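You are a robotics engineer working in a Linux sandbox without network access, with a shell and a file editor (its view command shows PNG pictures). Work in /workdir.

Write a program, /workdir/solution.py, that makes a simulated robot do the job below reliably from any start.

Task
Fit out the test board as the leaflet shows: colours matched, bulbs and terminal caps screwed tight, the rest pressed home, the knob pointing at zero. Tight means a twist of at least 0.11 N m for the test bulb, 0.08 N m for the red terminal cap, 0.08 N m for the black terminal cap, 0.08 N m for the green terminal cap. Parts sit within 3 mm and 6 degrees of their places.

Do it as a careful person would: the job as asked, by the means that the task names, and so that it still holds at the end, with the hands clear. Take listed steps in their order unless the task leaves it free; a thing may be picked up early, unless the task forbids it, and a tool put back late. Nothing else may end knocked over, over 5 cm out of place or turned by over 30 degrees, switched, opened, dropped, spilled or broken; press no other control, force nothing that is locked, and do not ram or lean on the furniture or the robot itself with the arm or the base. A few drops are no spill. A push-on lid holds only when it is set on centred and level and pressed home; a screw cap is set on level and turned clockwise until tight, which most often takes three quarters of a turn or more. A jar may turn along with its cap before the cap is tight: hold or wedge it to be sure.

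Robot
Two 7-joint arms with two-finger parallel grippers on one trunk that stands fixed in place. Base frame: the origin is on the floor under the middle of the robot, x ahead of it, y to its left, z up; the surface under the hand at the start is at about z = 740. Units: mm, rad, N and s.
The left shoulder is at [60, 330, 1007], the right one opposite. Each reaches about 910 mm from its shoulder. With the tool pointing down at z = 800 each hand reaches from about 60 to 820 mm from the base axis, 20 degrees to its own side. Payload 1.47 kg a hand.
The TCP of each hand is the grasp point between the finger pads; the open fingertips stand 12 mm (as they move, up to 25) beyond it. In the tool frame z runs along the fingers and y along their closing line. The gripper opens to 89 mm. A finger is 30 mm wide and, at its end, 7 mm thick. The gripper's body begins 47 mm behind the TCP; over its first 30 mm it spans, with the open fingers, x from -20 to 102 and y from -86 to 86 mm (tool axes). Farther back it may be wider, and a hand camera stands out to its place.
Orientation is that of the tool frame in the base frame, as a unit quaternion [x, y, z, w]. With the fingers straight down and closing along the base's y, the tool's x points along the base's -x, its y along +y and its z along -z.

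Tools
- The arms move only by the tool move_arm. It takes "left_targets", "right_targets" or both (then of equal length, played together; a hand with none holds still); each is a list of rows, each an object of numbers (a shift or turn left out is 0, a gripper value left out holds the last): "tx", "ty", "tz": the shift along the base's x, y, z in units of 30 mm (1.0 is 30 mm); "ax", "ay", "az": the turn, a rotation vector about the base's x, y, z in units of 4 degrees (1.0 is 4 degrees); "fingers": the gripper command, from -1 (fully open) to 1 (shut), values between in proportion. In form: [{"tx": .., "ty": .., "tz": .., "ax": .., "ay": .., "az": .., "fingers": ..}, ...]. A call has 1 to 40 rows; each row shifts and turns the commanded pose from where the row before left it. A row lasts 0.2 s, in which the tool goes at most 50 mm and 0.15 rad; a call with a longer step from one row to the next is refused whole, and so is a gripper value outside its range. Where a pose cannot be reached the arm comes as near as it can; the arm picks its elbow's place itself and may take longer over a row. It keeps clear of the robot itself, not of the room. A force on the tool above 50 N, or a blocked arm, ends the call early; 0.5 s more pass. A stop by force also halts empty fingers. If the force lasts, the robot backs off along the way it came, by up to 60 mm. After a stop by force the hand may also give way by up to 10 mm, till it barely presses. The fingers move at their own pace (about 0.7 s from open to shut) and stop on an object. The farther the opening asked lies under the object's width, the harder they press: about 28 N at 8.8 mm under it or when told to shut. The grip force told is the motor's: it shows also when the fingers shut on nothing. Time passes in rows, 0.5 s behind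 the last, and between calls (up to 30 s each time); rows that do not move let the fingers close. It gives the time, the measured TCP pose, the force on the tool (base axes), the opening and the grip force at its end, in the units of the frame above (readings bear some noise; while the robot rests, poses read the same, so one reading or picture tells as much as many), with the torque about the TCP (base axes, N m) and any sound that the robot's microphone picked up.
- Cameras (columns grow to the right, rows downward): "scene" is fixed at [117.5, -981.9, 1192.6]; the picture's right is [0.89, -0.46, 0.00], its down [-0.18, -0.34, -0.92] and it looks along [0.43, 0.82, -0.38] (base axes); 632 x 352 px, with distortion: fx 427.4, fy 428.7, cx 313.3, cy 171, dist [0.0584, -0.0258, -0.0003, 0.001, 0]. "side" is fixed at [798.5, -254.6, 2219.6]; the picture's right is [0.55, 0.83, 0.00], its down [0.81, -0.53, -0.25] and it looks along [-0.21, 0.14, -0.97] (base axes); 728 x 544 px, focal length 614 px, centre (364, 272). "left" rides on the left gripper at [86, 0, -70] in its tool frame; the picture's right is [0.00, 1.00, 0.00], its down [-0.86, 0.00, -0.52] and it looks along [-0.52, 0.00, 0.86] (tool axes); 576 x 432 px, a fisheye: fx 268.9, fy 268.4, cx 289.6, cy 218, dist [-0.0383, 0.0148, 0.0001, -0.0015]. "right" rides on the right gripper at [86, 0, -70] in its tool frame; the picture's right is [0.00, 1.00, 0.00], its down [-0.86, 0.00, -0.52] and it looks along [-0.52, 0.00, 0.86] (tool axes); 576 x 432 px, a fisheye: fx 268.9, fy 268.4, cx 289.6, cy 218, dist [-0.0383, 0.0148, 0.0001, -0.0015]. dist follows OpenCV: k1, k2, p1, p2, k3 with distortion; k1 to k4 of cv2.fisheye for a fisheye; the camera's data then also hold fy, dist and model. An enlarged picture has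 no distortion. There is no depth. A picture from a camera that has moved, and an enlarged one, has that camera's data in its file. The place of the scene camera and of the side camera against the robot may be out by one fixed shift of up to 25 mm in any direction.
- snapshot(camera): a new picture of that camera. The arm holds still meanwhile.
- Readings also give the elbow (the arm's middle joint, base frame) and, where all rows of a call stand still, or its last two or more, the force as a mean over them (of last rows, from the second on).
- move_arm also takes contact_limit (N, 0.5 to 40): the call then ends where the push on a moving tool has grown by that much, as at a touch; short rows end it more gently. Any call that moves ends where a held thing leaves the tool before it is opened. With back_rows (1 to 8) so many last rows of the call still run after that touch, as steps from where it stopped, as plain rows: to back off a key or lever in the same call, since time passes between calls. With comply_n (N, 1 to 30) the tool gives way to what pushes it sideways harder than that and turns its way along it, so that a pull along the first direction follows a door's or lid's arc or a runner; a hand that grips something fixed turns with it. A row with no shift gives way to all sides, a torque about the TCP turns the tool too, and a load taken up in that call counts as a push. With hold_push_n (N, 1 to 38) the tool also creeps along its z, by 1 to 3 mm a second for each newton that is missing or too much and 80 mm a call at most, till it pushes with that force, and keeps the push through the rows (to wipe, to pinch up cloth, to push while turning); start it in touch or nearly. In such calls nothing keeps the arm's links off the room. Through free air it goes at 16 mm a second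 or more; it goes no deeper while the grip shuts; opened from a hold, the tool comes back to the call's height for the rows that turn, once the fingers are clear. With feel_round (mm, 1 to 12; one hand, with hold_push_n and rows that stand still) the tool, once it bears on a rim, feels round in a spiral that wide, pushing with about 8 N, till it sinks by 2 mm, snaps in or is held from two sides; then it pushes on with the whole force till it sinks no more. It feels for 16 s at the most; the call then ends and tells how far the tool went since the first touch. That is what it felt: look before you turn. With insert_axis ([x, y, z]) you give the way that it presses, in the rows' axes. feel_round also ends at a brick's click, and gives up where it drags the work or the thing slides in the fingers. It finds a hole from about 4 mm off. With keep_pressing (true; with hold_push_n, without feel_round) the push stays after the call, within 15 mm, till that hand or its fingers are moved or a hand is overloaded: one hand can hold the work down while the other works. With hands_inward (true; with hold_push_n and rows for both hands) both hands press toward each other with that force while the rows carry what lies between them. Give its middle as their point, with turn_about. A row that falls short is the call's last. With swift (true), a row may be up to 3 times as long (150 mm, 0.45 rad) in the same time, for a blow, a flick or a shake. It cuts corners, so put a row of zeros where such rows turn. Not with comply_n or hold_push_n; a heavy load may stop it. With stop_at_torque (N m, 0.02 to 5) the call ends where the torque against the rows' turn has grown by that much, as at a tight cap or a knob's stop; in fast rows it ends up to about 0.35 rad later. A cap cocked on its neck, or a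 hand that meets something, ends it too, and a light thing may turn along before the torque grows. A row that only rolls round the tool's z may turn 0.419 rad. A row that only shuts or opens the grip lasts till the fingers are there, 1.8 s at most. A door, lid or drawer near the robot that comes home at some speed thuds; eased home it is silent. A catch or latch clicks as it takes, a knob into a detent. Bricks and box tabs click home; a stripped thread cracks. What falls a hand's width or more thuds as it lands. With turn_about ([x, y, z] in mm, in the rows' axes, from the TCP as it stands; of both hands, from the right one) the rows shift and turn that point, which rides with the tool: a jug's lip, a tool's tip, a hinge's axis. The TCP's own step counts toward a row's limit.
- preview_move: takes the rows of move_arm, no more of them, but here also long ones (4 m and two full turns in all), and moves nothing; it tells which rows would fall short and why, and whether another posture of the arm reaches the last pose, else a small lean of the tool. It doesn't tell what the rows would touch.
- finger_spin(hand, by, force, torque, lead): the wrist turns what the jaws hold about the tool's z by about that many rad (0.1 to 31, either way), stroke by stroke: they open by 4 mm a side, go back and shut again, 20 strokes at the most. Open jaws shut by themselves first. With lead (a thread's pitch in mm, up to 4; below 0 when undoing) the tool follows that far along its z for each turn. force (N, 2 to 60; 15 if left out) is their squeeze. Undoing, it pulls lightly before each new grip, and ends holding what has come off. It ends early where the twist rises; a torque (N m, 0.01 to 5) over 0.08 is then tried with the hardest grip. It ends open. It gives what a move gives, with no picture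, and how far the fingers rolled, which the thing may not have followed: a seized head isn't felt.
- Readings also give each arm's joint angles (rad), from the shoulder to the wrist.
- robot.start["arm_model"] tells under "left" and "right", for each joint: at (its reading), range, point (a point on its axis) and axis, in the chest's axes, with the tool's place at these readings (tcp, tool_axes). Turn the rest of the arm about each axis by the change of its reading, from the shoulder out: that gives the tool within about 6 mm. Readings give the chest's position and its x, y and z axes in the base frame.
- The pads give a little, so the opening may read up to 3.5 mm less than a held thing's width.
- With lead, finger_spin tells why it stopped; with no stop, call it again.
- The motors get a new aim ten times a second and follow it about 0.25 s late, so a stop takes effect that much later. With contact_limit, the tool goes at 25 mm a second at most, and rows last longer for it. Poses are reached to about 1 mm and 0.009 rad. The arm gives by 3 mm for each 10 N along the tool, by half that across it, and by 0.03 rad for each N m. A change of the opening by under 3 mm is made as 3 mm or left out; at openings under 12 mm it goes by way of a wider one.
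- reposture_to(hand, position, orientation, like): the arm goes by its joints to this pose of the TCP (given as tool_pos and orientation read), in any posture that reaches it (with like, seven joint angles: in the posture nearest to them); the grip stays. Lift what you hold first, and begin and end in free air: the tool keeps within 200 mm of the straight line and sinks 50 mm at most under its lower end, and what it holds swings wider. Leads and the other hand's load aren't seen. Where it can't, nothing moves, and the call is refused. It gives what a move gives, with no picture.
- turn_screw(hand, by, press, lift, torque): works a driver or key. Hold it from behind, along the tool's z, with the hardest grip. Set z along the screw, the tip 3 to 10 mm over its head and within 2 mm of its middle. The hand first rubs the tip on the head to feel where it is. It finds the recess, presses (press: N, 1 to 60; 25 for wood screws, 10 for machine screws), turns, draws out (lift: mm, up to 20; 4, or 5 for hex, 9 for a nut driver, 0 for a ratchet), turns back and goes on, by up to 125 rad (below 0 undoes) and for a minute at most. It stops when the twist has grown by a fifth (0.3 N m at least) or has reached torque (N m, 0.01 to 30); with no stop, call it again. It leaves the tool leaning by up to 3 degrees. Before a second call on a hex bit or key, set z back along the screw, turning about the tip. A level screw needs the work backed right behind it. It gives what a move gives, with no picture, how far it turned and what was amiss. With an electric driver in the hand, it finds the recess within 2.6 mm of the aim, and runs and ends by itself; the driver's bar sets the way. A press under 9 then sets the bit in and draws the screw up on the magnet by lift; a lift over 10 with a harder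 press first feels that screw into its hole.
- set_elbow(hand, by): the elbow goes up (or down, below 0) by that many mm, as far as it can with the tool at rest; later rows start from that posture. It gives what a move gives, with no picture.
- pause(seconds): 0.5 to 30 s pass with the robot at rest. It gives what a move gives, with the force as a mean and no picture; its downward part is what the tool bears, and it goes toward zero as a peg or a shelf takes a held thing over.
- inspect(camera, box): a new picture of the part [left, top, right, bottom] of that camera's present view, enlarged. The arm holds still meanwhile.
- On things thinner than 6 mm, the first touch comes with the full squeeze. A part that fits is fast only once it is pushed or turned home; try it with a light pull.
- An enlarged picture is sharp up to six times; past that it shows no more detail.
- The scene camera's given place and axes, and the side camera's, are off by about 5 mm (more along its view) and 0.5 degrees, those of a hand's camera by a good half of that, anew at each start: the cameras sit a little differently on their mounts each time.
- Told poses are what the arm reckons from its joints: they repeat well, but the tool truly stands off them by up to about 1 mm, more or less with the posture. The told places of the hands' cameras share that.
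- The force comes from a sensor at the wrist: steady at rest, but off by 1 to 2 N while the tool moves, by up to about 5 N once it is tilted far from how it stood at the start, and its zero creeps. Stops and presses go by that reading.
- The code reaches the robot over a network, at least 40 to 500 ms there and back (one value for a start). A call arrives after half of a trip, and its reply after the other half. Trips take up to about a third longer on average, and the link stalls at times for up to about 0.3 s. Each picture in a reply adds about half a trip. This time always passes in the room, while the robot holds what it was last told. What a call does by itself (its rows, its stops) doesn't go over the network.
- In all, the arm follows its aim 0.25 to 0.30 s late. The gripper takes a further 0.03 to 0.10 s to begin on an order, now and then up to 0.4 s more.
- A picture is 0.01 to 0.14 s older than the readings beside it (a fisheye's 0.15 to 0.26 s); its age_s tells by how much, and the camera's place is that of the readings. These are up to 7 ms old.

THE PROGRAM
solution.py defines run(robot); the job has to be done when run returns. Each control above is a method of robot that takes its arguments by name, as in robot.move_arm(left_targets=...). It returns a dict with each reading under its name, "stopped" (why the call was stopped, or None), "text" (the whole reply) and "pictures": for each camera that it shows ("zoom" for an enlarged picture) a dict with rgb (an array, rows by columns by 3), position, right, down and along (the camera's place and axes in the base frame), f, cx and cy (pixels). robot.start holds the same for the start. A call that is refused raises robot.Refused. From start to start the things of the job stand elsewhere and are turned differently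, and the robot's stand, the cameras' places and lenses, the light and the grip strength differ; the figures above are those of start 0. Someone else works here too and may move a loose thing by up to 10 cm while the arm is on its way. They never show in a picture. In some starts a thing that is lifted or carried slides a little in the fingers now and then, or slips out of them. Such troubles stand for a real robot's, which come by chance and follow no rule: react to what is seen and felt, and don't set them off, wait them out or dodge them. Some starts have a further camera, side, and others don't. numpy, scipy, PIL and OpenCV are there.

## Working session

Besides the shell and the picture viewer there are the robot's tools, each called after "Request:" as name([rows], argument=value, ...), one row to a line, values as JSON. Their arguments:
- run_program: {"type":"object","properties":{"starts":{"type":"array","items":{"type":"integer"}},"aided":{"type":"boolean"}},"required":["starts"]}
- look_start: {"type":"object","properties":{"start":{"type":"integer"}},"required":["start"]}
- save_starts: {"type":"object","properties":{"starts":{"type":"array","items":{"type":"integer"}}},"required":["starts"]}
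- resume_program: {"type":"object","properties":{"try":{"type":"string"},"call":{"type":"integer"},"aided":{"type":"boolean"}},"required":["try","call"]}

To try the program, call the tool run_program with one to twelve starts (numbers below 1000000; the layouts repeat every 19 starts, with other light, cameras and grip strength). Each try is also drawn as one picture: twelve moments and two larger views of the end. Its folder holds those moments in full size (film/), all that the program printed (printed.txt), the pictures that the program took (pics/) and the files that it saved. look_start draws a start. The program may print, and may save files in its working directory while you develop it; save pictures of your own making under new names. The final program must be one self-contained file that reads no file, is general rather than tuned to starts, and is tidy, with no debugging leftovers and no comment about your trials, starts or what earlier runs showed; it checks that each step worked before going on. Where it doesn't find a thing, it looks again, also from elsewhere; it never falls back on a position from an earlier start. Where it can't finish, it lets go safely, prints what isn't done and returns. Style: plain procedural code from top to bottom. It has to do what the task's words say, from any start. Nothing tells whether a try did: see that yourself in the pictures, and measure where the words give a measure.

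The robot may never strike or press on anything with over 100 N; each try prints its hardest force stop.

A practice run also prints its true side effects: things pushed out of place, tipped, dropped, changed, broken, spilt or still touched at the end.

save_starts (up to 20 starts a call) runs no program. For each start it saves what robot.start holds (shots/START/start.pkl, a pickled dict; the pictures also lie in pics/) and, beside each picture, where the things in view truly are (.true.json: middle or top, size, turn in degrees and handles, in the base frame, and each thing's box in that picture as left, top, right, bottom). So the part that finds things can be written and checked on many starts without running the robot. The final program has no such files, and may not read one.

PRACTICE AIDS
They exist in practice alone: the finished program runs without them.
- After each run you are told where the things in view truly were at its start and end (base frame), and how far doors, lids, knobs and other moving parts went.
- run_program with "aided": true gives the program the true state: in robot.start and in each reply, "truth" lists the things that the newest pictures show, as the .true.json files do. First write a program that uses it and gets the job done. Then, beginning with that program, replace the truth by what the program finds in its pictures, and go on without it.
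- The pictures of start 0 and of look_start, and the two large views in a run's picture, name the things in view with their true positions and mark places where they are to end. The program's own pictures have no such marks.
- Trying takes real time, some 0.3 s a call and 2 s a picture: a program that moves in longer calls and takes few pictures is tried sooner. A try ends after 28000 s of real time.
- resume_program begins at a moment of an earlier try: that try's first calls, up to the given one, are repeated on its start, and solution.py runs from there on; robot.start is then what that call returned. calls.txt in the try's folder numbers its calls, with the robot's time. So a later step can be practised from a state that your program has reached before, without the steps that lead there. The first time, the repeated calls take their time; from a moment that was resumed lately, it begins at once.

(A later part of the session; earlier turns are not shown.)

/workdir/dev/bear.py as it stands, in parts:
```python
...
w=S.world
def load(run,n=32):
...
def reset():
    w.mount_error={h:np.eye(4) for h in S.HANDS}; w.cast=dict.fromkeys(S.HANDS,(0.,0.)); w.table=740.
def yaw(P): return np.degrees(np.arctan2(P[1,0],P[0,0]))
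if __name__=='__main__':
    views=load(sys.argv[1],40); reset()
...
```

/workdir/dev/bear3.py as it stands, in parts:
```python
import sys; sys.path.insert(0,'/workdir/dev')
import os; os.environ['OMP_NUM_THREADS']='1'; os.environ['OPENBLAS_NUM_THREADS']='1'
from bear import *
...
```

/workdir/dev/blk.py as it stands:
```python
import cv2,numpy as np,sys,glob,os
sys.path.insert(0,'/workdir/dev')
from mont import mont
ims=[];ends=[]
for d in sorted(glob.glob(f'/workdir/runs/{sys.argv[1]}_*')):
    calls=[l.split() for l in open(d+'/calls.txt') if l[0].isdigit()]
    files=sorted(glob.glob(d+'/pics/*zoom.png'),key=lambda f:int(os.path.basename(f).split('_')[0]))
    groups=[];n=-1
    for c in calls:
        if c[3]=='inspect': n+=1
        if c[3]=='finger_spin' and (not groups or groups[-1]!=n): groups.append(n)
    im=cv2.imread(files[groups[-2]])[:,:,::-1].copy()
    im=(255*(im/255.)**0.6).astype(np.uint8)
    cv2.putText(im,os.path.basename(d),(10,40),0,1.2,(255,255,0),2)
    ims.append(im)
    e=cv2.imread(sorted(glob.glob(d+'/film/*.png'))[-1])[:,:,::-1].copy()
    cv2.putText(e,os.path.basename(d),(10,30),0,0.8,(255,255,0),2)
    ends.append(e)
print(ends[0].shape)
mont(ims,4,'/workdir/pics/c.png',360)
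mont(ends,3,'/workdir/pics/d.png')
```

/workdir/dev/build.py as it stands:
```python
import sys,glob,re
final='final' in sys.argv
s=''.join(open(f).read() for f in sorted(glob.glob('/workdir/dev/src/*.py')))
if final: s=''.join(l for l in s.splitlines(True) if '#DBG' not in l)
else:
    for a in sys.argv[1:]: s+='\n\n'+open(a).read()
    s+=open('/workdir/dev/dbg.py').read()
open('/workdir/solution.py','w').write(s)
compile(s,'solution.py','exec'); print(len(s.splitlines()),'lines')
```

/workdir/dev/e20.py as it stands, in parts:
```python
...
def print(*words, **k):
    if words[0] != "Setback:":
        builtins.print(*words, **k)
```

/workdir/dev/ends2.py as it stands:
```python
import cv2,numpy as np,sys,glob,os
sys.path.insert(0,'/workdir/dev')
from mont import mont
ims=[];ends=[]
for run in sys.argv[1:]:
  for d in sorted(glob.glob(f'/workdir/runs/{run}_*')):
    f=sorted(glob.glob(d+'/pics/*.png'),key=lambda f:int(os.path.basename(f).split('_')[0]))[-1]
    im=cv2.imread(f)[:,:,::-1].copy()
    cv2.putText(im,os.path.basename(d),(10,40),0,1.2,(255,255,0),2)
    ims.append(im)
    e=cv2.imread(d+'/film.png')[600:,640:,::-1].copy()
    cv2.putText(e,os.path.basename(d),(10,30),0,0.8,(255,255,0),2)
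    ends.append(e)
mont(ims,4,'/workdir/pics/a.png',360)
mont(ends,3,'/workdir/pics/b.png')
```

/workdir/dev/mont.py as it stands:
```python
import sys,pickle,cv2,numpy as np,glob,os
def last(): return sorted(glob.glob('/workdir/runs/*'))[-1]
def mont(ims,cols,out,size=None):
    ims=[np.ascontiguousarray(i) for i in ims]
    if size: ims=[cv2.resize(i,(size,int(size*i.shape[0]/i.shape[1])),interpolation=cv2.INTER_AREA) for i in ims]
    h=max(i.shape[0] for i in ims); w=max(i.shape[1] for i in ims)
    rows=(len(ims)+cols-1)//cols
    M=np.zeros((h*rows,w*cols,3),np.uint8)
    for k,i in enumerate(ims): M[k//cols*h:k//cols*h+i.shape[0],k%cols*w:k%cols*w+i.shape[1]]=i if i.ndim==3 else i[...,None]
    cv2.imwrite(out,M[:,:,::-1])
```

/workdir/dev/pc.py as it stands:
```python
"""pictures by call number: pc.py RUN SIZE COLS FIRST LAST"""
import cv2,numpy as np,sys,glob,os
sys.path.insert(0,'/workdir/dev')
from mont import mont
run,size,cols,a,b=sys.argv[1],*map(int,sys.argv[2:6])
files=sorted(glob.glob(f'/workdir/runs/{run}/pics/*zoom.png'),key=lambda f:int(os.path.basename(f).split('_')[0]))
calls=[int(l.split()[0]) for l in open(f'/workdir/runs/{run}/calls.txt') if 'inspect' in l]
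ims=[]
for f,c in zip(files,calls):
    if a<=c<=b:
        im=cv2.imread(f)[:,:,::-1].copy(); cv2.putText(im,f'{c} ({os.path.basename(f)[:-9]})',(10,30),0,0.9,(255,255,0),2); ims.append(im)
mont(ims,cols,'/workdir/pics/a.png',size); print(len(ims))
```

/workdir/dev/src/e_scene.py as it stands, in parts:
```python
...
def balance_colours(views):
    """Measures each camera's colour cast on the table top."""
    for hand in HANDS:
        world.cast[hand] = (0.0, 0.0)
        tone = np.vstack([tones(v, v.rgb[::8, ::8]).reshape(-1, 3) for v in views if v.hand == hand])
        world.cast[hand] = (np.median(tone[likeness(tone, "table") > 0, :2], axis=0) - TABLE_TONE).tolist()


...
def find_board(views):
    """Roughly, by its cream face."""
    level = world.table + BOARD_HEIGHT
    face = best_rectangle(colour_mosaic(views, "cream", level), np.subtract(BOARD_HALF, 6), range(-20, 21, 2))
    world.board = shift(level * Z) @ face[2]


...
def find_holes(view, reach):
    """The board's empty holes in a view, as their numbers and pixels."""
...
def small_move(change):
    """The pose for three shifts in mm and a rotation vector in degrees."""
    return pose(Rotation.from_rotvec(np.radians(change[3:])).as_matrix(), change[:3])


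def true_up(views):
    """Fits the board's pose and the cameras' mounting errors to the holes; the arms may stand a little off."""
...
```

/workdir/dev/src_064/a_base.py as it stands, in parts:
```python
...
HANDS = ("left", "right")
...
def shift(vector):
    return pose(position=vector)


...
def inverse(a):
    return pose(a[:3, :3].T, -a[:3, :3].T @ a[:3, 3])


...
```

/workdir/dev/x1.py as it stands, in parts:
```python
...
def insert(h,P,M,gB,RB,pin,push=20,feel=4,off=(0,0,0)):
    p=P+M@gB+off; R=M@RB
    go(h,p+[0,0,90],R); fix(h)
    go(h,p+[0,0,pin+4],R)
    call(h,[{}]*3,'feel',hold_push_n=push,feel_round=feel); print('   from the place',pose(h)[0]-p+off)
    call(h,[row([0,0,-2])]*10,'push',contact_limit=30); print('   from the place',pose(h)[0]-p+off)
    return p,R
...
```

```bash
cd /workdir && head -c 300 runs/046_start315/printed.txt; head -3 runs/046_start315/calls.txt; python3 - <<'EOF'
import sys; sys.path.insert(0,'/workdir/dev'); from sub import sub
sub('e_scene','''    cells = np.moveaxis(np.indices((2 * count + 1,) * 2), 0, -1)
''','''    grid = np.moveaxis(np.indices((2 * count + 1,) * 2), 0, -1)
''')
sub('e_scene','np.linalg.norm(cells - cell, axis=-1)','np.linalg.norm(grid - cell, axis=-1)')
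EOF
python3 dev/build.py final && python3 dev/lint.py && cat > dev/bear4.py <<'EOF'
import sys; sys.path.insert(0,'/workdir/dev')
import os; os.environ['OMP_NUM_THREADS']='1'; os.environ['OPENBLAS_NUM_THREADS']='1'
from bear import *
import pickle
from multiprocessing import Pool
cv2.setNumThreads(1)
base=[r for r in pickle.load(open('/workdir/dev/bear_new.pkl','rb')) if int(r[0][:3])>=57]
def one(k):
    r=base[k%len(base)]; rng=np.random.default_rng(k)
    views=load(r[0]); reset()
    E=rng.normal(size=(2,6))*np.array([2,2,3.3,.19,.19,.19])*float(sys.argv[1])
    for v in views:
        i=S.HANDS.index(v.hand); v.told=v.told@S.small_move(r[4][i])@S.inverse(S.small_move(E[i]))
    S.balance_colours(views[:24]); S.find_board(views[:24]); ok=S.true_up(views)
    M=np.array([np.r_[w.mount_error[h][:3,3],np.degrees(S.Rotation.from_matrix(w.mount_error[h][:3,:3]).as_rotvec())] for h in S.HANDS])
    return r[0],ok,np.abs(np.r_[w.board[:3,3],yaw(w.board)]-r[3]).max(),np.abs(M-E).max(),E
if __name__=='__main__':
    np.set_printoptions(precision=1,suppress=True,linewidth=200)
    with Pool(2) as p: res=p.map(one,range(int(sys.argv[2])))
    print('largest injected',np.abs(np.vstack([r[4] for r in res])).max(0))
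    print('ok',sum(r[1] for r in res),'of',len(res),'board err',max(r[2] for r in res if r[1]),'mount err',max(r[3] for r in res if r[1]))
    for r in res:
        if not r[1] or r[2]>0.3 or r[3]>0.4: print(r[:4],r[4].ravel())
EOF
time python3 dev/bear4.py 2.5 100; ls shots | sort -n | tr '\n' ' '
```

```text
Setback: the link had to be dragged free
Setback: the link had to be dragged free
Setback: the link is not where it was
Setback: the link is not where it was
Setback: the link had to be dragged free
[]
cpu 152
1 3.6 s reposture_to
2 7.5 s reposture_to
3 7.6 s inspect
2465 lines
unused top: ['run']
twice: []
attrs never read: set()
2466 lines; longest 120 over 120: 0
726 # Bounds of log(red / green), log(green / blue) and log brightness.
743     red, green, blue = np.moveaxis(np.log(rgb[..., :3] + np.float32(4)), -1, 0)
largest injected [12.8 15.4 22.   1.6  1.3  1.2]
ok 99 of 100 board err 0.2524211941002932 mount err 0.2817000011930939
('065_start422', False, np.float64(12.264443282629372), np.float64(7.568970423594545)) [-5.7 -5.3 -6.2  0.4 -0.5 -0.5 -2.   6.9 -7.6 -0.3  0.1  0.1]
0 1 2 3 4 5 6 7 8 9 10 11 12 13 14 15 16 17 18 
real	2m44.185s
user	5m5.908s
sys	0m8.895s
```

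```bash
cd /workdir && cat > dev/bear5.py <<'EOF'
import sys; sys.path.insert(0,'/workdir/dev')
from bear import *
import pickle
np.set_printoptions(precision=2,suppress=True,linewidth=200)
base=[r for r in pickle.load(open('/workdir/dev/bear_new.pkl','rb')) if int(r[0][:3])>=57]
for k in range(100):
    r=base[k%len(base)]; rng=np.random.default_rng(k)
    E=rng.normal(size=(2,6))*np.array([2,2,3.3,.19,.19,.19])*2.5
    if abs(E[0,0]+5.7)>0.06 or r[0]!='065_start422': continue
    views=load(r[0]); reset()
    for v in views:
        i=S.HANDS.index(v.hand); v.told=v.told@S.small_move(r[4][i])@S.inverse(S.small_move(E[i]))
    S.balance_colours(views[:24]); S.find_board(views[:24]); print(k,np.r_[w.board[:3,3],yaw(w.board)],r[3],r[2])
    print([(v.hand[0],len(S.find_holes(v,18)[0])) for v in views])
EOF
python3 dev/bear5.py; python3 dev/pc.py 046_start315 330 4 50 70
```

```text
40 [562.71  87.56 772.     0.  ] [574.98  94.77 771.65  -0.15] [580.47  93.52 772.     0.  ]
[('l', 0), ('l', 20), ('l', 0), ('l', 0), ('l', 17), ('l', 0), ('l', 0), ('l', 0), ('l', 0), ('l', 0), ('l', 0), ('l', 0), ('r', 0), ('r', 0), ('r', 0), ('r', 0), ('r', 0), ('r', 0), ('r', 0), ('r', 0), ('r', 0), ('r', 0), ('r', 0), ('r', 0), ('r', 4), ('r', 4), ('r', 4), ('r', 17), ('l', 15), ('l', 17), ('l', 16), ('l', 8)]
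9
```

View /workdir/pics/a.png

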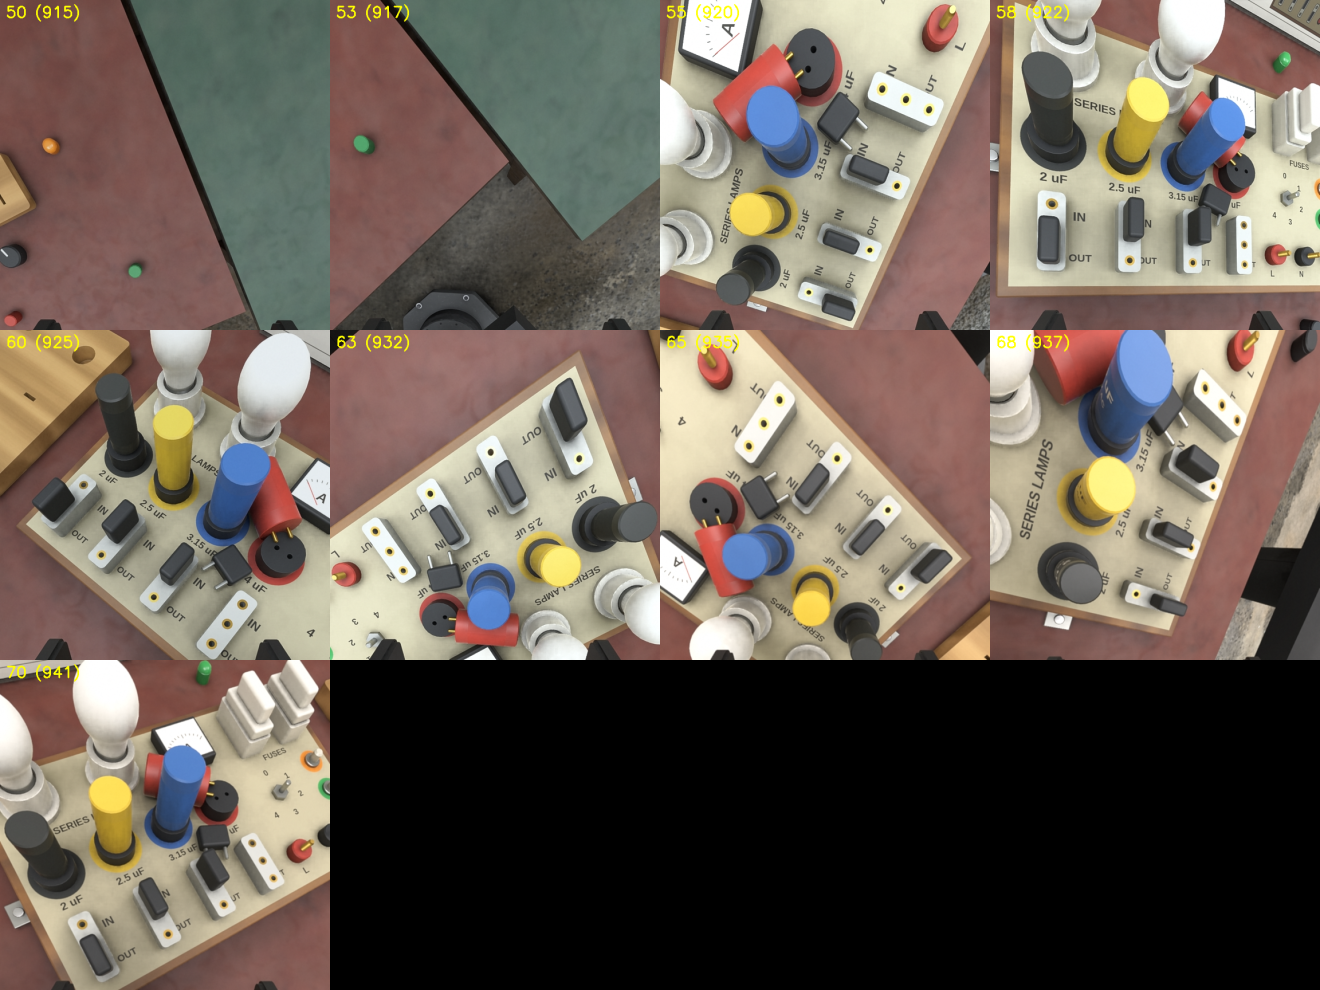

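```bash
cd /workdir && python3 - <<'EOF'
import sys; sys.path.insert(0,'/workdir/dev'); from sub import sub
sub('e_scene','for reach in (18, 8, 4):','for reach in (18, 16, 4):')
sub('e_scene','''        if min(sum(sight[0].hand == hand for sight in seen) for hand in HANDS) < 2:
            return False
''','')
sub('e_scene','''    return error < 1.5
''','''    return error < 1.5 and min(sum(sight[0].hand == hand for sight in seen) for hand in HANDS) >= 2
''')
EOF
python3 dev/build.py final && python3 dev/lint.py && time python3 dev/bear4.py 2.5 100 && python3 - <<'EOF'
import sys; sys.path.insert(0,'/workdir/dev')
from bear import *
views=load('065_start421'); reset(); S.balance_colours(views[:24]); S.find_board(views[:24])
good=w.board.copy()
for d in ((150,0,0),(0,300,0),(19,0,0),(0,56,0),(38,0,0)):
    reset(); w.board=S.shift(d)@good
    print(d,S.true_up(views),w.board[:3,3].round(1))
EOF
```

```text
2463 lines
unused top: ['run']
twice: []
attrs never read: set()
2464 lines; longest 120 over 120: 0
726 # Bounds of log(red / green), log(green / blue) and log brightness.
743     red, green, blue = np.moveaxis(np.log(rgb[..., :3] + np.float32(4)), -1, 0)
largest injected [12.8 15.4 22.   1.6  1.3  1.2]
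ok 100 of 100 board err 0.2934967563542159 mount err 0.3224942915969651
(150, 0, 0) False [ 674.3 -103.6  772. ]
(0, 300, 0) False [524.3 196.4 772. ]
(19, 0, 0) True [ 524.6 -104.7  772. ]
(0, 56, 0) True [524.6 -48.8 772. ]
(38, 0, 0) True [ 543.7 -104.8  771.9]
real	3m0.190s
user	5m35.444s
sys	0m8.460s
```

```bash
cd /workdir && cp solution.py dev/final_066.py && rm -rf dev/src_066 && cp -r dev/src dev/src_066 && diff dev/final_064.py solution.py
```

```text
836a837,847
> def common_peaks(scores, places):
>     """The cells at which maps round these places peak together, their pattern shifted, spread and turned a little."""
>     best, most = None, len(scores[0]) / 1200
>     for spread, skew in product(np.linspace(-most, most, 21), np.linspace(-most, most, 7) / 3):
>         moves = (places - places.mean(0)) @ [[spread, skew], [-skew, spread]]
>         total = sum(np.roll(score, -np.int32(move), (0, 1)) for score, move in zip(scores, moves))
>         if best is None or total.max() > best[0]:
>             best = total.max(), peak(total) + moves
>     return best[1]
> 
> 
849,851c860,864
<     near = np.hypot(*(np.moveaxis(np.indices((2 * count + 1,) * 2), 0, -1) - peak(sum(scores.values()))).T).T < 8
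<     numbers = [n for n, score in scores.items() if score[near].max() > 0.6]
<     spots = [places[n] + [*(step * (peak(np.where(near, scores[n], -1)) - count)), 0] for n in numbers]
---
>     grid = np.moveaxis(np.indices((2 * count + 1,) * 2), 0, -1)
>     for number, cell in zip(scores, common_peaks(list(scores.values()), places[list(scores), :2] / step)):
>         scores[number][np.linalg.norm(grid - cell, axis=-1) > 10] = -1
>     numbers = [n for n, score in scores.items() if score.max() > 0.6]
>     spots = [places[n] + [*(step * (peak(scores[n]) - count)), 0] for n in numbers]
863c876
<     for reach in (10, 4):
---
>     for reach in (18, 16, 4):
866,867d878
<         if min(sum(sight[0].hand == hand for sight in seen) for hand in HANDS) < 2:
<             return False
880c891
<     return error < 1.5
---
>     return error < 1.5 and min(sum(sight[0].hand == hand for sight in seen) for hand in HANDS) >= 2
```

Request:
run_program(starts=[421,431,433,434,435,436,437,438,439,440,441,442])

```text
start 421: the program ran to its end; ended at 1907 s after 783 calls; force stops 0; side effects: none; picture: runs/066_start421/film.png
truly, at the start (base frame, mm): test bulb middle [729.0, 316.0, 759.0], turned -168.0 degrees; test bulb middle [610.0, 185.0, 782.0], turned -90.0 degrees; fuse carrier middle [427.0, -464.0, 752.0], turned 122.0 degrees; fuse carrier middle [593.0, -575.0, 752.0], turned -87.0 degrees; black capacitor middle [461.0, 410.0, 752.0], turned 97.0 degrees; shorting link middle [746.0, 179.0, 746.0], turned 119.0 degrees; yellow capacitor middle [327.0, 50.0, 753.0], turned 143.0 degrees; shorting link middle [579.0, 339.0, 746.0], turned 112.0 degrees; blue capacitor middle [463.0, 107.0, 755.0], turned -89.0 degrees; shorting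 link middle [371.0, 385.0, 746.0], turned -159.0 degrees; red capacitor middle [321.0, 257.0, 756.0], turned 27.0 degrees; shorting link middle [334.0, 146.0, 746.0], turned -152.0 degrees; regulator knob middle [504.0, -447.0, 749.0], turned -100.0 degrees; orange lens middle [380.0, -372.0, 748.0], turned -155.0 degrees; green lens middle [376.0, -334.0, 748.0], turned 146.0 degrees; red terminal cap middle [347.0, -285.0, 749.0], turned 33.0 degrees
truly, at the end (base frame, mm): test bulb middle [599.0, -45.0, 816.0], turned 38.0 degrees; test bulb middle [599.0, 35.0, 816.0], turned -86.0 degrees; fuse carrier middle [596.0, -195.0, 796.0], turned 90.0 degrees; fuse carrier middle [597.0, -250.0, 796.0], turned 90.0 degrees; black capacitor middle [531.0, 43.0, 805.0], turned 90.0 degrees; shorting link middle [467.0, -69.0, 793.0], turned 90.0 degrees; yellow capacitor middle [531.0, -13.0, 807.0], turned 90.0 degrees; shorting link middle [447.0, 43.0, 793.0], turned 90.0 degrees; blue capacitor middle [531.0, -69.0, 808.0], turned 90.0 degrees; shorting link middle [448.0, -125.0, 793.0], turned -91.0 degrees; red capacitor middle [531.0, -124.0, 810.0], turned -90.0 degrees; shorting link middle [467.0, -13.0, 793.0], turned -90.0 degrees; regulator knob middle [517.0, -199.0, 786.0], turned -89.0 degrees; orange lens middle [537.0, -261.0, 783.0], turned -97.0 degrees; green lens middle [499.0, -261.0, 783.0], turned 145.0 degrees; red terminal cap middle [451.0, -177.0, 791.0], turned 68.0 degrees
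The board is fitted out.

start 431: the program ran to its end; ended at 1872 s after 802 calls; force stops 0; side effects: none; picture: runs/066_start431/film.png
truly, at the start (base frame, mm): test bulb middle [660.0, 275.0, 782.0], turned -90.0 degrees; test bulb middle [802.0, 244.0, 759.0], turned 83.0 degrees; fuse carrier middle [405.0, -596.0, 752.0], turned 59.0 degrees; fuse carrier middle [425.0, -204.0, 752.0], turned -14.0 degrees; black capacitor middle [361.0, 222.0, 752.0], turned 80.0 degrees; shorting link middle [507.0, 127.0, 746.0], turned 36.0 degrees; yellow capacitor middle [494.0, 417.0, 753.0], turned 152.0 degrees; shorting link middle [435.0, 128.0, 746.0], turned 167.0 degrees; blue capacitor middle [435.0, 8.0, 755.0], turned 92.0 degrees; shorting link middle [400.0, 75.0, 746.0], turned 90.0 degrees; red capacitor middle [574.0, 406.0, 756.0], turned -83.0 degrees; shorting link middle [401.0, -72.0, 746.0], turned -40.0 degrees; regulator knob middle [490.0, -411.0, 749.0], turned 82.0 degrees; orange lens middle [615.0, -529.0, 748.0], turned -165.0 degrees; green lens middle [444.0, -432.0, 748.0], turned -100.0 degrees; red terminal cap middle [518.0, -323.0, 749.0], turned 144.0 degrees
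truly, at the end (base frame, mm): test bulb middle [649.0, 35.0, 816.0], turned -112.0 degrees; test bulb middle [649.0, -45.0, 816.0], turned 36.0 degrees; fuse carrier middle [646.0, -250.0, 796.0], turned 90.0 degrees; fuse carrier middle [647.0, -195.0, 796.0], turned 90.0 degrees; black capacitor middle [581.0, 43.0, 805.0], turned -90.0 degrees; shorting link middle [498.0, -125.0, 793.0], turned -90.0 degrees; yellow capacitor middle [581.0, -13.0, 808.0], turned 90.0 degrees; shorting link middle [517.0, -69.0, 793.0], turned -90.0 degrees; blue capacitor middle [581.0, -69.0, 808.0], turned 90.0 degrees; shorting link middle [517.0, -13.0, 793.0], turned -91.0 degrees; red capacitor middle [581.0, -125.0, 810.0], turned 90.0 degrees; shorting link middle [497.0, 43.0, 793.0], turned 90.0 degrees; regulator knob middle [567.0, -199.0, 786.0], turned -91.0 degrees; orange lens middle [587.0, -261.0, 783.0], turned -74.0 degrees; green lens middle [549.0, -261.0, 783.0], turned -43.0 degrees; red terminal cap middle [501.0, -177.0, 791.0], turned 119.0 degrees
Setback: the link could not be picked up
The board is fitted out.

start 433: the program ran to its end; ended at 1950 s after 813 calls; force stops 0; side effects: none; picture: runs/066_start433/film.png
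truly, at the start (base frame, mm): test bulb middle [888.0, 261.0, 759.0], turned 64.0 degrees; test bulb middle [746.0, 212.0, 759.0], turned -111.0 degrees; fuse carrier middle [550.0, -445.0, 752.0], turned -166.0 degrees; fuse carrier middle [572.0, -231.0, 754.0], turned -45.0 degrees; black capacitor middle [544.0, 442.0, 752.0], turned 20.0 degrees; shorting link middle [412.0, 170.0, 746.0], turned 16.0 degrees; yellow capacitor middle [780.0, 430.0, 753.0], turned -76.0 degrees; shorting link middle [701.0, 462.0, 746.0], turned -74.0 degrees; blue capacitor middle [628.0, 482.0, 755.0], turned 158.0 degrees; shorting link middle [367.0, 385.0, 746.0], turned -44.0 degrees; red capacitor middle [401.0, 86.0, 756.0], turned -15.0 degrees; shorting link middle [444.0, 486.0, 746.0], turned 23.0 degrees; regulator knob middle [547.0, -374.0, 749.0], turned -98.0 degrees; orange lens middle [477.0, -393.0, 748.0], turned -162.0 degrees; green lens middle [730.0, -27.0, 748.0], turned 92.0 degrees; red terminal cap middle [390.0, -114.0, 749.0], turned 124.0 degrees
truly, at the end (base frame, mm): test bulb middle [649.0, 55.0, 816.0], turned -6.0 degrees; test bulb middle [649.0, 135.0, 816.0], turned 5.0 degrees; fuse carrier middle [646.0, -95.0, 796.0], turned -90.0 degrees; fuse carrier middle [647.0, -150.0, 797.0], turned 90.0 degrees; black capacitor middle [581.0, 143.0, 805.0], turned -90.0 degrees; shorting link middle [516.0, 87.0, 793.0], turned -90.0 degrees; yellow capacitor middle [581.0, 87.0, 807.0], turned 90.0 degrees; shorting link middle [516.0, 31.0, 793.0], turned 90.0 degrees; blue capacitor middle [581.0, 31.0, 808.0], turned 90.0 degrees; shorting link middle [498.0, -25.0, 793.0], turned 90.0 degrees; red capacitor middle [581.0, -25.0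, 810.0], turned -90.0 degrees; shorting link middle [497.0, 143.0, 793.0], turned 90.0 degrees; regulator knob middle [567.0, -99.0, 786.0], turned -88.0 degrees; orange lens middle [587.0, -161.0, 783.0], turned -103.0 degrees; green lens middle [549.0, -161.0, 783.0], turned 92.0 degrees; red terminal cap middle [501.0, -77.0, 791.0], turned 130.0 degrees
The board is fitted out.

start 434: the program ran to its end; ended at 1768 s after 803 calls; force stops 0; side effects: none; picture: runs/066_start434/film.png
truly, at the start (base frame, mm): test bulb middle [751.0, 330.0, 759.0], turned 10.0 degrees; test bulb middle [624.0, 114.0, 758.0], turned -104.0 degrees; fuse carrier middle [646.0, -94.0, 752.0], turned 78.0 degrees; fuse carrier middle [707.0, -308.0, 752.0], turned -143.0 degrees; black capacitor middle [459.0, 492.0, 752.0], turned 143.0 degrees; shorting link middle [643.0, 289.0, 746.0], turned 166.0 degrees; yellow capacitor middle [299.0, 158.0, 753.0], turned 32.0 degrees; shorting link middle [291.0, 306.0, 746.0], turned 45.0 degrees; blue capacitor middle [560.0, 454.0, 755.0], turned 19.0 degrees; shorting link middle [321.0, 456.0, 746.0], turned -16.0 degrees; red capacitor middle [589.0, 207.0, 756.0], turned -44.0 degrees; shorting link middle [312.0, -56.0, 746.0], turned -119.0 degrees; regulator knob middle [362.0, -332.0, 749.0], turned 149.0 degrees; orange lens middle [358.0, -388.0, 748.0], turned 98.0 degrees; green lens middle [458.0, -411.0, 748.0], turned -162.0 degrees; red terminal cap middle [303.0, -229.0, 749.0], turned -20.0 degrees
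truly, at the end (base frame, mm): test bulb middle [549.0, 135.0, 816.0], turned 15.0 degrees; test bulb middle [549.0, 55.0, 816.0], turned -12.0 degrees; fuse carrier middle [547.0, -150.0, 796.0], turned 90.0 degrees; fuse carrier middle [546.0, -95.0, 796.0], turned -90.0 degrees; black capacitor middle [481.0, 143.0, 805.0], turned 90.0 degrees; shorting link middle [416.0, 87.0, 793.0], turned 89.0 degrees; yellow capacitor middle [481.0, 87.0, 807.0], turned 90.0 degrees; shorting link middle [416.0, 31.0, 793.0], turned -90.0 degrees; blue capacitor middle [481.0, 31.0, 808.0], turned 90.0 degrees; shorting link middle [398.0, -25.0, 793.0], turned -90.0 degrees; red capacitor middle [481.0, -26.0, 810.0], turned 90.0 degrees; shorting link middle [397.0, 143.0, 793.0], turned 90.0 degrees; regulator knob middle [467.0, -99.0, 786.0], turned -90.0 degrees; orange lens middle [487.0, -161.0, 783.0], turned -51.0 degrees; green lens middle [449.0, -161.0, 783.0], turned -135.0 degrees; red terminal cap middle [401.0, -77.0, 791.0], turned 18.0 degrees
Setback: the yellow capacitor could not be picked up
The board is fitted out.

start 435: the program ran to its end; ended at 1823 s after 839 calls; force stops 0; side effects: none; picture: runs/066_start435/film.png
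truly, at the start (base frame, mm): test bulb middle [789.0, 284.0, 759.0], turned 91.0 degrees; test bulb middle [617.0, 212.0, 758.0], turned -83.0 degrees; fuse carrier middle [367.0, -239.0, 752.0], turned 61.0 degrees; fuse carrier middle [560.0, -473.0, 752.0], turned -20.0 degrees; black capacitor middle [347.0, 124.0, 752.0], turned 86.0 degrees; shorting link middle [665.0, 453.0, 746.0], turned -35.0 degrees; yellow capacitor middle [706.0, 120.0, 753.0], turned 145.0 degrees; shorting link middle [510.0, 222.0, 746.0], turned 45.0 degrees; blue capacitor middle [333.0, 269.0, 755.0], turned 84.0 degrees; shorting link middle [422.0, 199.0, 746.0], turned -153.0 degrees; red capacitor middle [482.0, 505.0, 756.0], turned -71.0 degrees; shorting link middle [352.0, 199.0, 746.0], turned 131.0 degrees; regulator knob middle [442.0, -293.0, 749.0], turned -86.0 degrees; orange lens middle [709.0, -174.0, 748.0], turned -172.0 degrees; green lens middle [757.0, -331.0, 748.0], turned -115.0 degrees; red terminal cap middle [576.0, -210.0, 749.0], turned -11.0 degrees
truly, at the end (base frame, mm): test bulb middle [599.0, 135.0, 816.0], turned -98.0 degrees; test bulb middle [599.0, 55.0, 816.0], turned -28.0 degrees; fuse carrier middle [597.0, -95.0, 796.0], turned 90.0 degrees; fuse carrier middle [596.0, -150.0, 796.0], turned -90.0 degrees; black capacitor middle [531.0, 142.0, 805.0], turned 90.0 degrees; shorting link middle [466.0, 87.0, 793.0], turned 90.0 degrees; yellow capacitor middle [531.0, 86.0, 807.0], turned 90.0 degrees; shorting link middle [466.0, 31.0, 793.0], turned -89.0 degrees; blue capacitor middle [531.0, 31.0, 808.0], turned -90.0 degrees; shorting link middle [448.0, -25.0, 793.0], turned -90.0 degrees; red capacitor middle [531.0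, -25.0, 810.0], turned 90.0 degrees; shorting link middle [447.0, 143.0, 793.0], turned -90.0 degrees; regulator knob middle [517.0, -99.0, 786.0], turned -89.0 degrees; orange lens middle [537.0, -161.0, 783.0], turned 99.0 degrees; green lens middle [499.0, -161.0, 783.0], turned -86.0 degrees; red terminal cap middle [451.0, -77.0, 791.0], turned -70.0 degrees
Setback: the link had to be dragged free
Setback: the link had to be dragged free
Setback: the black capacitor could not be picked up
The board is fitted out.

start 436: the program ran to its end; ended at 2142 s after 886 calls; force stops 0; side effects: none; picture: runs/066_start436/film.png
truly, at the start (base frame, mm): test bulb middle [710.0, 425.0, 782.0], turned -90.0 degrees; test bulb middle [710.0, 335.0, 782.0], turned -90.0 degrees; fuse carrier middle [772.0, -431.0, 752.0], turned -105.0 degrees; fuse carrier middle [519.0, -214.0, 752.0], turned -79.0 degrees; black capacitor middle [812.0, 229.0, 752.0], turned -24.0 degrees; shorting link middle [451.0, 298.0, 746.0], turned -47.0 degrees; yellow capacitor middle [477.0, 78.0, 753.0], turned 162.0 degrees; shorting link middle [809.0, 388.0, 746.0], turned -24.0 degrees; blue capacitor middle [458.0, 167.0, 755.0], turned 97.0 degrees; shorting link middle [876.0, 300.0, 746.0], turned -101.0 degrees; red capacitor middle [646.0, 270.0, 756.0], turned 78.0 degrees; shorting link middle [543.0, 257.0, 746.0], turned -155.0 degrees; regulator knob middle [604.0, -284.0, 749.0], turned -98.0 degrees; orange lens middle [817.0, -279.0, 748.0], turned -88.0 degrees; green lens middle [592.0, -184.0, 748.0], turned 124.0 degrees; red terminal cap middle [455.0, -105.0, 749.0], turned 139.0 degrees
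truly, at the end (base frame, mm): test bulb middle [699.0, 105.0, 816.0], turned -111.0 degrees; test bulb middle [699.0, 185.0, 816.0], turned -81.0 degrees; fuse carrier middle [696.0, -100.0, 797.0], turned 90.0 degrees; fuse carrier middle [696.0, -45.0, 796.0], turned 90.0 degrees; black capacitor middle [631.0, 193.0, 806.0], turned -90.0 degrees; shorting link middle [566.0, 137.0, 793.0], turned -90.0 degrees; yellow capacitor middle [631.0, 137.0, 807.0], turned -90.0 degrees; shorting link middle [547.0, 193.0, 793.0], turned -90.0 degrees; blue capacitor middle [631.0, 81.0, 808.0], turned -90.0 degrees; shorting link middle [547.0, 25.0, 793.0], turned 89.0 degrees; red capacitor middle [631.0, 26.0, 810.0], turned -90.0 degrees; shorting link middle [566.0, 81.0, 793.0], turned 91.0 degrees; regulator knob middle [617.0, -49.0, 786.0], turned -90.0 degrees; orange lens middle [637.0, -111.0, 783.0], turned -27.0 degrees; green lens middle [599.0, -111.0, 783.0], turned 122.0 degrees; red terminal cap middle [551.0, -27.0, 791.0], turned 146.0 degrees
Setback: the link had to be dragged free
Setback: the link could not be picked up
The board is fitted out.

start 437: the program ran to its end; ended at 1773 s after 806 calls; force stops 0; side effects: none; picture: runs/066_start437/film.png
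truly, at the start (base frame, mm): test bulb middle [682.0, 314.0, 759.0], turned 134.0 degrees; test bulb middle [727.0, 92.0, 759.0], turned 22.0 degrees; fuse carrier middle [353.0, -230.0, 752.0], turned 28.0 degrees; fuse carrier middle [809.0, -402.0, 752.0], turned -63.0 degrees; black capacitor middle [352.0, 219.0, 752.0], turned 66.0 degrees; shorting link middle [377.0, -90.0, 746.0], turned 131.0 degrees; yellow capacitor middle [750.0, 236.0, 753.0], turned -98.0 degrees; shorting link middle [383.0, 406.0, 746.0], turned 158.0 degrees; blue capacitor middle [312.0, 41.0, 755.0], turned 123.0 degrees; shorting link middle [584.0, 431.0, 746.0], turned 65.0 degrees; red capacitor middle [533.0, 172.0, 756.0], turned 55.0 degrees; shorting link middle [512.0, 399.0, 746.0], turned 169.0 degrees; regulator knob middle [403.0, -356.0, 749.0], turned -16.0 degrees; orange lens middle [678.0, -295.0, 748.0], turned -98.0 degrees; green lens middle [505.0, -600.0, 748.0], turned -159.0 degrees; red terminal cap middle [533.0, -312.0, 749.0], turned 167.0 degrees
truly, at the end (base frame, mm): test bulb middle [599.0, 85.0, 816.0], turned 59.0 degrees; test bulb middle [599.0, 5.0, 816.0], turned 29.0 degrees; fuse carrier middle [596.0, -145.0, 796.0], turned 90.0 degrees; fuse carrier middle [597.0, -200.0, 796.0], turned 90.0 degrees; black capacitor middle [531.0, 94.0, 805.0], turned -90.0 degrees; shorting link middle [466.0, 37.0, 793.0], turned -90.0 degrees; yellow capacitor middle [531.0, 37.0, 807.0], turned 90.0 degrees; shorting link middle [448.0, -75.0, 793.0], turned 90.0 degrees; blue capacitor middle [531.0, -18.0, 808.0], turned -90.0 degrees; shorting link middle [447.0, 93.0, 793.0], turned 90.0 degrees; red capacitor middle [531.0, -74.0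, 810.0], turned -90.0 degrees; shorting link middle [467.0, -19.0, 793.0], turned 90.0 degrees; regulator knob middle [517.0, -149.0, 786.0], turned -89.0 degrees; orange lens middle [537.0, -211.0, 783.0], turned -98.0 degrees; green lens middle [499.0, -211.0, 783.0], turned -100.0 degrees; red terminal cap middle [451.0, -127.0, 791.0], turned 173.0 degrees
Setback: the bulb is not where it was
The board is fitted out.

start 438: the program ran to its end; ended at 1918 s after 875 calls; force stops 0; side effects: none; picture: runs/066_start438/film.png
truly, at the start (base frame, mm): test bulb middle [853.0, 258.0, 759.0], turned 64.0 degrees; test bulb middle [779.0, 150.0, 759.0], turned -40.0 degrees; fuse carrier middle [553.0, -390.0, 752.0], turned 111.0 degrees; fuse carrier middle [467.0, -291.0, 752.0], turned -52.0 degrees; black capacitor middle [699.0, 126.0, 752.0], turned -105.0 degrees; shorting link middle [447.0, 69.0, 746.0], turned -75.0 degrees; yellow capacitor middle [601.0, 135.0, 753.0], turned 96.0 degrees; shorting link middle [778.0, 391.0, 746.0], turned 28.0 degrees; blue capacitor middle [813.0, 38.0, 755.0], turned 149.0 degrees; shorting link middle [564.0, 402.0, 746.0], turned -123.0 degrees; red capacitor middle [441.0, 185.0, 756.0], turned -59.0 degrees; shorting link middle [543.0, 107.0, 746.0], turned -98.0 degrees; regulator knob middle [512.0, -465.0, 749.0], turned -40.0 degrees; orange lens middle [597.0, -490.0, 748.0], turned -23.0 degrees; green lens middle [622.0, -579.0, 748.0], turned 117.0 degrees; red terminal cap middle [586.0, -308.0, 749.0], turned -104.0 degrees
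truly, at the end (base frame, mm): test bulb middle [699.0, 35.0, 816.0], turned -145.0 degrees; test bulb middle [699.0, -45.0, 816.0], turned 99.0 degrees; fuse carrier middle [697.0, -195.0, 796.0], turned 90.0 degrees; fuse carrier middle [697.0, -250.0, 796.0], turned 90.0 degrees; black capacitor middle [631.0, 43.0, 805.0], turned -90.0 degrees; shorting link middle [547.0, 43.0, 793.0], turned 90.0 degrees; yellow capacitor middle [631.0, -13.0, 807.0], turned 90.0 degrees; shorting link middle [548.0, -125.0, 793.0], turned 91.0 degrees; blue capacitor middle [631.0, -69.0, 808.0], turned 90.0 degrees; shorting link middle [567.0, -13.0, 793.0], turned 90.0 degrees; red capacitor middle [631.0, -125.0, 810.0], turned 90.0 degrees; shorting link middle [567.0, -69.0, 793.0], turned 90.0 degrees; regulator knob middle [617.0, -199.0, 786.0], turned -90.0 degrees; orange lens middle [637.0, -261.0, 783.0], turned -25.0 degrees; green lens middle [599.0, -261.0, 783.0], turned 148.0 degrees; red terminal cap middle [551.0, -177.0, 791.0], turned -158.0 degrees
Setback: the black capacitor could not be picked up
The board is fitted out.

start 439: the program ran to its end; ended at 1951 s after 831 calls; force stops 0; side effects: none; picture: runs/066_start439/film.png
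truly, at the start (base frame, mm): test bulb middle [674.0, 182.0, 759.0], turned 100.0 degrees; test bulb middle [634.0, 134.0, 759.0], turned 165.0 degrees; fuse carrier middle [639.0, -200.0, 752.0], turned -176.0 degrees; fuse carrier middle [678.0, -336.0, 752.0], turned 30.0 degrees; black capacitor middle [338.0, 50.0, 752.0], turned -125.0 degrees; shorting link middle [295.0, 349.0, 746.0], turned 68.0 degrees; yellow capacitor middle [532.0, 101.0, 753.0], turned 68.0 degrees; shorting link middle [670.0, 354.0, 746.0], turned -30.0 degrees; blue capacitor middle [323.0, -29.0, 755.0], turned -160.0 degrees; shorting link middle [293.0, -239.0, 746.0], turned -26.0 degrees; red capacitor middle [664.0, 40.0, 756.0], turned 143.0 degrees; shorting link middle [646.0, -42.0, 746.0], turned -165.0 degrees; regulator knob middle [380.0, -356.0, 749.0], turned -111.0 degrees; orange lens middle [737.0, -464.0, 748.0], turned 165.0 degrees; green lens middle [400.0, -501.0, 748.0], turned 86.0 degrees; red terminal cap middle [431.0, -308.0, 749.0], turned 144.0 degrees
truly, at the end (base frame, mm): test bulb middle [549.0, -45.0, 816.0], turned -27.0 degrees; test bulb middle [549.0, 35.0, 816.0], turned 15.0 degrees; fuse carrier middle [547.0, -250.0, 796.0], turned 90.0 degrees; fuse carrier middle [547.0, -195.0, 796.0], turned -90.0 degrees; black capacitor middle [481.0, 43.0, 805.0], turned -90.0 degrees; shorting link middle [417.0, -69.0, 793.0], turned -90.0 degrees; yellow capacitor middle [481.0, -12.0, 807.0], turned -90.0 degrees; shorting link middle [397.0, 43.0, 793.0], turned 89.0 degrees; blue capacitor middle [481.0, -69.0, 808.0], turned -90.0 degrees; shorting link middle [417.0, -13.0, 793.0], turned 90.0 degrees; red capacitor middle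 [481.0, -125.0, 810.0], turned 90.0 degrees; shorting link middle [398.0, -125.0, 793.0], turned -90.0 degrees; regulator knob middle [467.0, -199.0, 786.0], turned -89.0 degrees; orange lens middle [487.0, -261.0, 783.0], turned -102.0 degrees; green lens middle [449.0, -261.0, 783.0], turned 116.0 degrees; red terminal cap middle [401.0, -177.0, 791.0], turned 92.0 degrees
Setback: the link could not be picked up
The board is fitted out.

start 440: the program ran to its end; ended at 1939 s after 799 calls; force stops 0; side effects: none; picture: runs/066_start440/film.png
truly, at the start (base frame, mm): test bulb middle [729.0, 316.0, 759.0], turned -168.0 degrees; test bulb middle [610.0, 185.0, 782.0], turned -90.0 degrees; fuse carrier middle [427.0, -464.0, 752.0], turned 122.0 degrees; fuse carrier middle [593.0, -575.0, 752.0], turned -87.0 degrees; black capacitor middle [461.0, 410.0, 752.0], turned 97.0 degrees; shorting link middle [746.0, 179.0, 746.0], turned 119.0 degrees; yellow capacitor middle [327.0, 50.0, 753.0], turned 143.0 degrees; shorting link middle [579.0, 339.0, 746.0], turned 112.0 degrees; blue capacitor middle [463.0, 107.0, 755.0], turned -89.0 degrees; shorting link middle [371.0, 385.0, 746.0], turned -159.0 degrees; red capacitor middle [321.0, 257.0, 756.0], turned 27.0 degrees; shorting link middle [334.0, 146.0, 746.0], turned -152.0 degrees; regulator knob middle [504.0, -447.0, 749.0], turned -100.0 degrees; orange lens middle [380.0, -372.0, 748.0], turned -155.0 degrees; green lens middle [376.0, -334.0, 748.0], turned 146.0 degrees; red terminal cap middle [347.0, -285.0, 749.0], turned 33.0 degrees
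truly, at the end (base frame, mm): test bulb middle [599.0, -45.0, 816.0], turned 37.0 degrees; test bulb middle [599.0, 35.0, 816.0], turned -116.0 degrees; fuse carrier middle [597.0, -195.0, 796.0], turned 90.0 degrees; fuse carrier middle [597.0, -250.0, 796.0], turned 90.0 degrees; black capacitor middle [531.0, 43.0, 805.0], turned 90.0 degrees; shorting link middle [467.0, -69.0, 793.0], turned 88.0 degrees; yellow capacitor middle [531.0, -12.0, 807.0], turned 90.0 degrees; shorting link middle [447.0, 43.0, 793.0], turned 89.0 degrees; blue capacitor middle [531.0, -68.0, 808.0], turned 90.0 degrees; shorting link middle [448.0, -125.0, 793.0], turned -88.0 degrees; red capacitor middle [531.0, -124.0, 810.0], turned -90.0 degrees; shorting link middle [467.0, -13.0, 793.0], turned -89.0 degrees; regulator knob middle [517.0, -199.0, 786.0], turned -90.0 degrees; orange lens middle [537.0, -261.0, 783.0], turned 145.0 degrees; green lens middle [499.0, -261.0, 783.0], turned 176.0 degrees; red terminal cap middle [451.0, -177.0, 791.0], turned 23.0 degrees
Setback: the yellow capacitor could not be picked up
The board is fitted out.

start 441: the program ran to its end; ended at 1761 s after 827 calls; force stops 0; side effects: none; picture: runs/066_start441/film.png
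truly, at the start (base frame, mm): test bulb middle [739.0, 418.0, 764.0], turned -38.0 degrees; test bulb middle [852.0, 343.0, 759.0], turned -13.0 degrees; fuse carrier middle [683.0, -298.0, 754.0], turned -8.0 degrees; fuse carrier middle [404.0, -207.0, 752.0], turned -79.0 degrees; black capacitor middle [527.0, 312.0, 752.0], turned -75.0 degrees; shorting link middle [431.0, 601.0, 746.0], turned -40.0 degrees; yellow capacitor middle [667.0, 313.0, 753.0], turned 68.0 degrees; shorting link middle [513.0, 562.0, 746.0], turned -14.0 degrees; blue capacitor middle [715.0, 289.0, 755.0], turned 84.0 degrees; shorting link middle [652.0, 588.0, 746.0], turned 155.0 degrees; red capacitor middle [755.0, 544.0, 756.0], turned -58.0 degrees; shorting link middle [404.0, 267.0, 746.0], turned -24.0 degrees; regulator knob middle [476.0, -164.0, 749.0], turned -113.0 degrees; orange lens middle [394.0, -23.0, 748.0], turned -81.0 degrees; green lens middle [664.0, -378.0, 748.0], turned 96.0 degrees; red terminal cap middle [411.0, -102.0, 749.0], turned 99.0 degrees
truly, at the end (base frame, mm): test bulb middle [649.0, 235.0, 816.0], turned 24.0 degrees; test bulb middle [649.0, 155.0, 816.0], turned -45.0 degrees; fuse carrier middle [646.0, -50.0, 796.0], turned 90.0 degrees; fuse carrier middle [647.0, 5.0, 796.0], turned -90.0 degrees; black capacitor middle [582.0, 243.0, 805.0], turned -90.0 degrees; shorting link middle [516.0, 187.0, 793.0], turned 90.0 degrees; yellow capacitor middle [581.0, 187.0, 807.0], turned -90.0 degrees; shorting link middle [497.0, 243.0, 793.0], turned 92.0 degrees; blue capacitor middle [581.0, 131.0, 808.0], turned -90.0 degrees; shorting link middle [516.0, 131.0, 793.0], turned 90.0 degrees; red capacitor middle [581.0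, 75.0, 810.0], turned 90.0 degrees; shorting link middle [498.0, 75.0, 793.0], turned -90.0 degrees; regulator knob middle [567.0, 1.0, 786.0], turned -90.0 degrees; orange lens middle [587.0, -61.0, 783.0], turned -111.0 degrees; green lens middle [549.0, -61.0, 783.0], turned 126.0 degrees; red terminal cap middle [501.0, 23.0, 791.0], turned 103.0 degrees
The board is fitted out.

start 442: the program ran to its end; ended at 1980 s after 808 calls; force stops 0; side effects: none; picture: runs/066_start442/film.png
truly, at the start (base frame, mm): test bulb middle [701.0, 327.0, 759.0], turned 106.0 degrees; test bulb middle [612.0, 217.0, 759.0], turned 49.0 degrees; fuse carrier middle [585.0, -514.0, 752.0], turned 58.0 degrees; fuse carrier middle [344.0, -332.0, 752.0], turned 151.0 degrees; black capacitor middle [740.0, 197.0, 752.0], turned -163.0 degrees; shorting link middle [360.0, 101.0, 746.0], turned 61.0 degrees; yellow capacitor middle [683.0, 418.0, 753.0], turned -89.0 degrees; shorting link middle [416.0, 216.0, 746.0], turned -34.0 degrees; blue capacitor middle [363.0, 13.0, 755.0], turned 95.0 degrees; shorting link middle [392.0, 478.0, 746.0], turned -146.0 degrees; red capacitor middle [526.0, 497.0, 756.0], turned 111.0 degrees; shorting link middle [342.0, 388.0, 746.0], turned 121.0 degrees; regulator knob middle [484.0, -317.0, 749.0], turned 73.0 degrees; orange lens middle [360.0, -89.0, 748.0], turned -173.0 degrees; green lens middle [573.0, -239.0, 748.0], turned -157.0 degrees; red terminal cap middle [347.0, -252.0, 749.0], turned 175.0 degrees
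truly, at the end (base frame, mm): test bulb middle [599.0, 135.0, 816.0], turned -80.0 degrees; test bulb middle [599.0, 55.0, 816.0], turned -19.0 degrees; fuse carrier middle [596.0, -150.0, 796.0], turned -90.0 degrees; fuse carrier middle [596.0, -95.0, 796.0], turned 90.0 degrees; black capacitor middle [531.0, 143.0, 805.0], turned 90.0 degrees; shorting link middle [447.0, 143.0, 793.0], turned -90.0 degrees; yellow capacitor middle [531.0, 87.0, 807.0], turned 90.0 degrees; shorting link middle [466.0, 31.0, 793.0], turned -90.0 degrees; blue capacitor middle [531.0, 31.0, 808.0], turned 90.0 degrees; shorting link middle [466.0, 87.0, 793.0], turned 90.0 degrees; red capacitor middle [531.0, -25.0, 810.0], turned 90.0 degrees; shorting link middle [448.0, -25.0, 793.0], turned -89.0 degrees; regulator knob middle [517.0, -99.0, 786.0], turned -89.0 degrees; orange lens middle [537.0, -161.0, 783.0], turned -171.0 degrees; green lens middle [499.0, -161.0, 783.0], turned -129.0 degrees; red terminal cap middle [451.0, -77.0, 791.0], turned -148.0 degrees
Setback: the bulb is not where it was
Setback: the bulb has to be taken otherwise
The board is fitted out.
```

```bash
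cd /workdir && cmp solution.py dev/final_066.py && python3 dev/ends2.py 066 && python3 dev/blk.py 066 && python3 - <<'EOF'
import cv2,numpy as np
a,c=cv2.imread('pics/a.png'),cv2.imread('pics/c.png')
cv2.imwrite('pics/a.png',cv2.resize(np.hstack([c,a]),None,fx=0.62,fy=0.62,interpolation=cv2.INTER_AREA))
EOF
grep -n "^TWIST\|^PITCH" solution.py
```

```text
(400, 640, 3)
2190:PITCH = {"bulb": 3.6, "cap": 1.0}
2191:TWIST = {"bulb": 0.15, "cap": 0.12}
```

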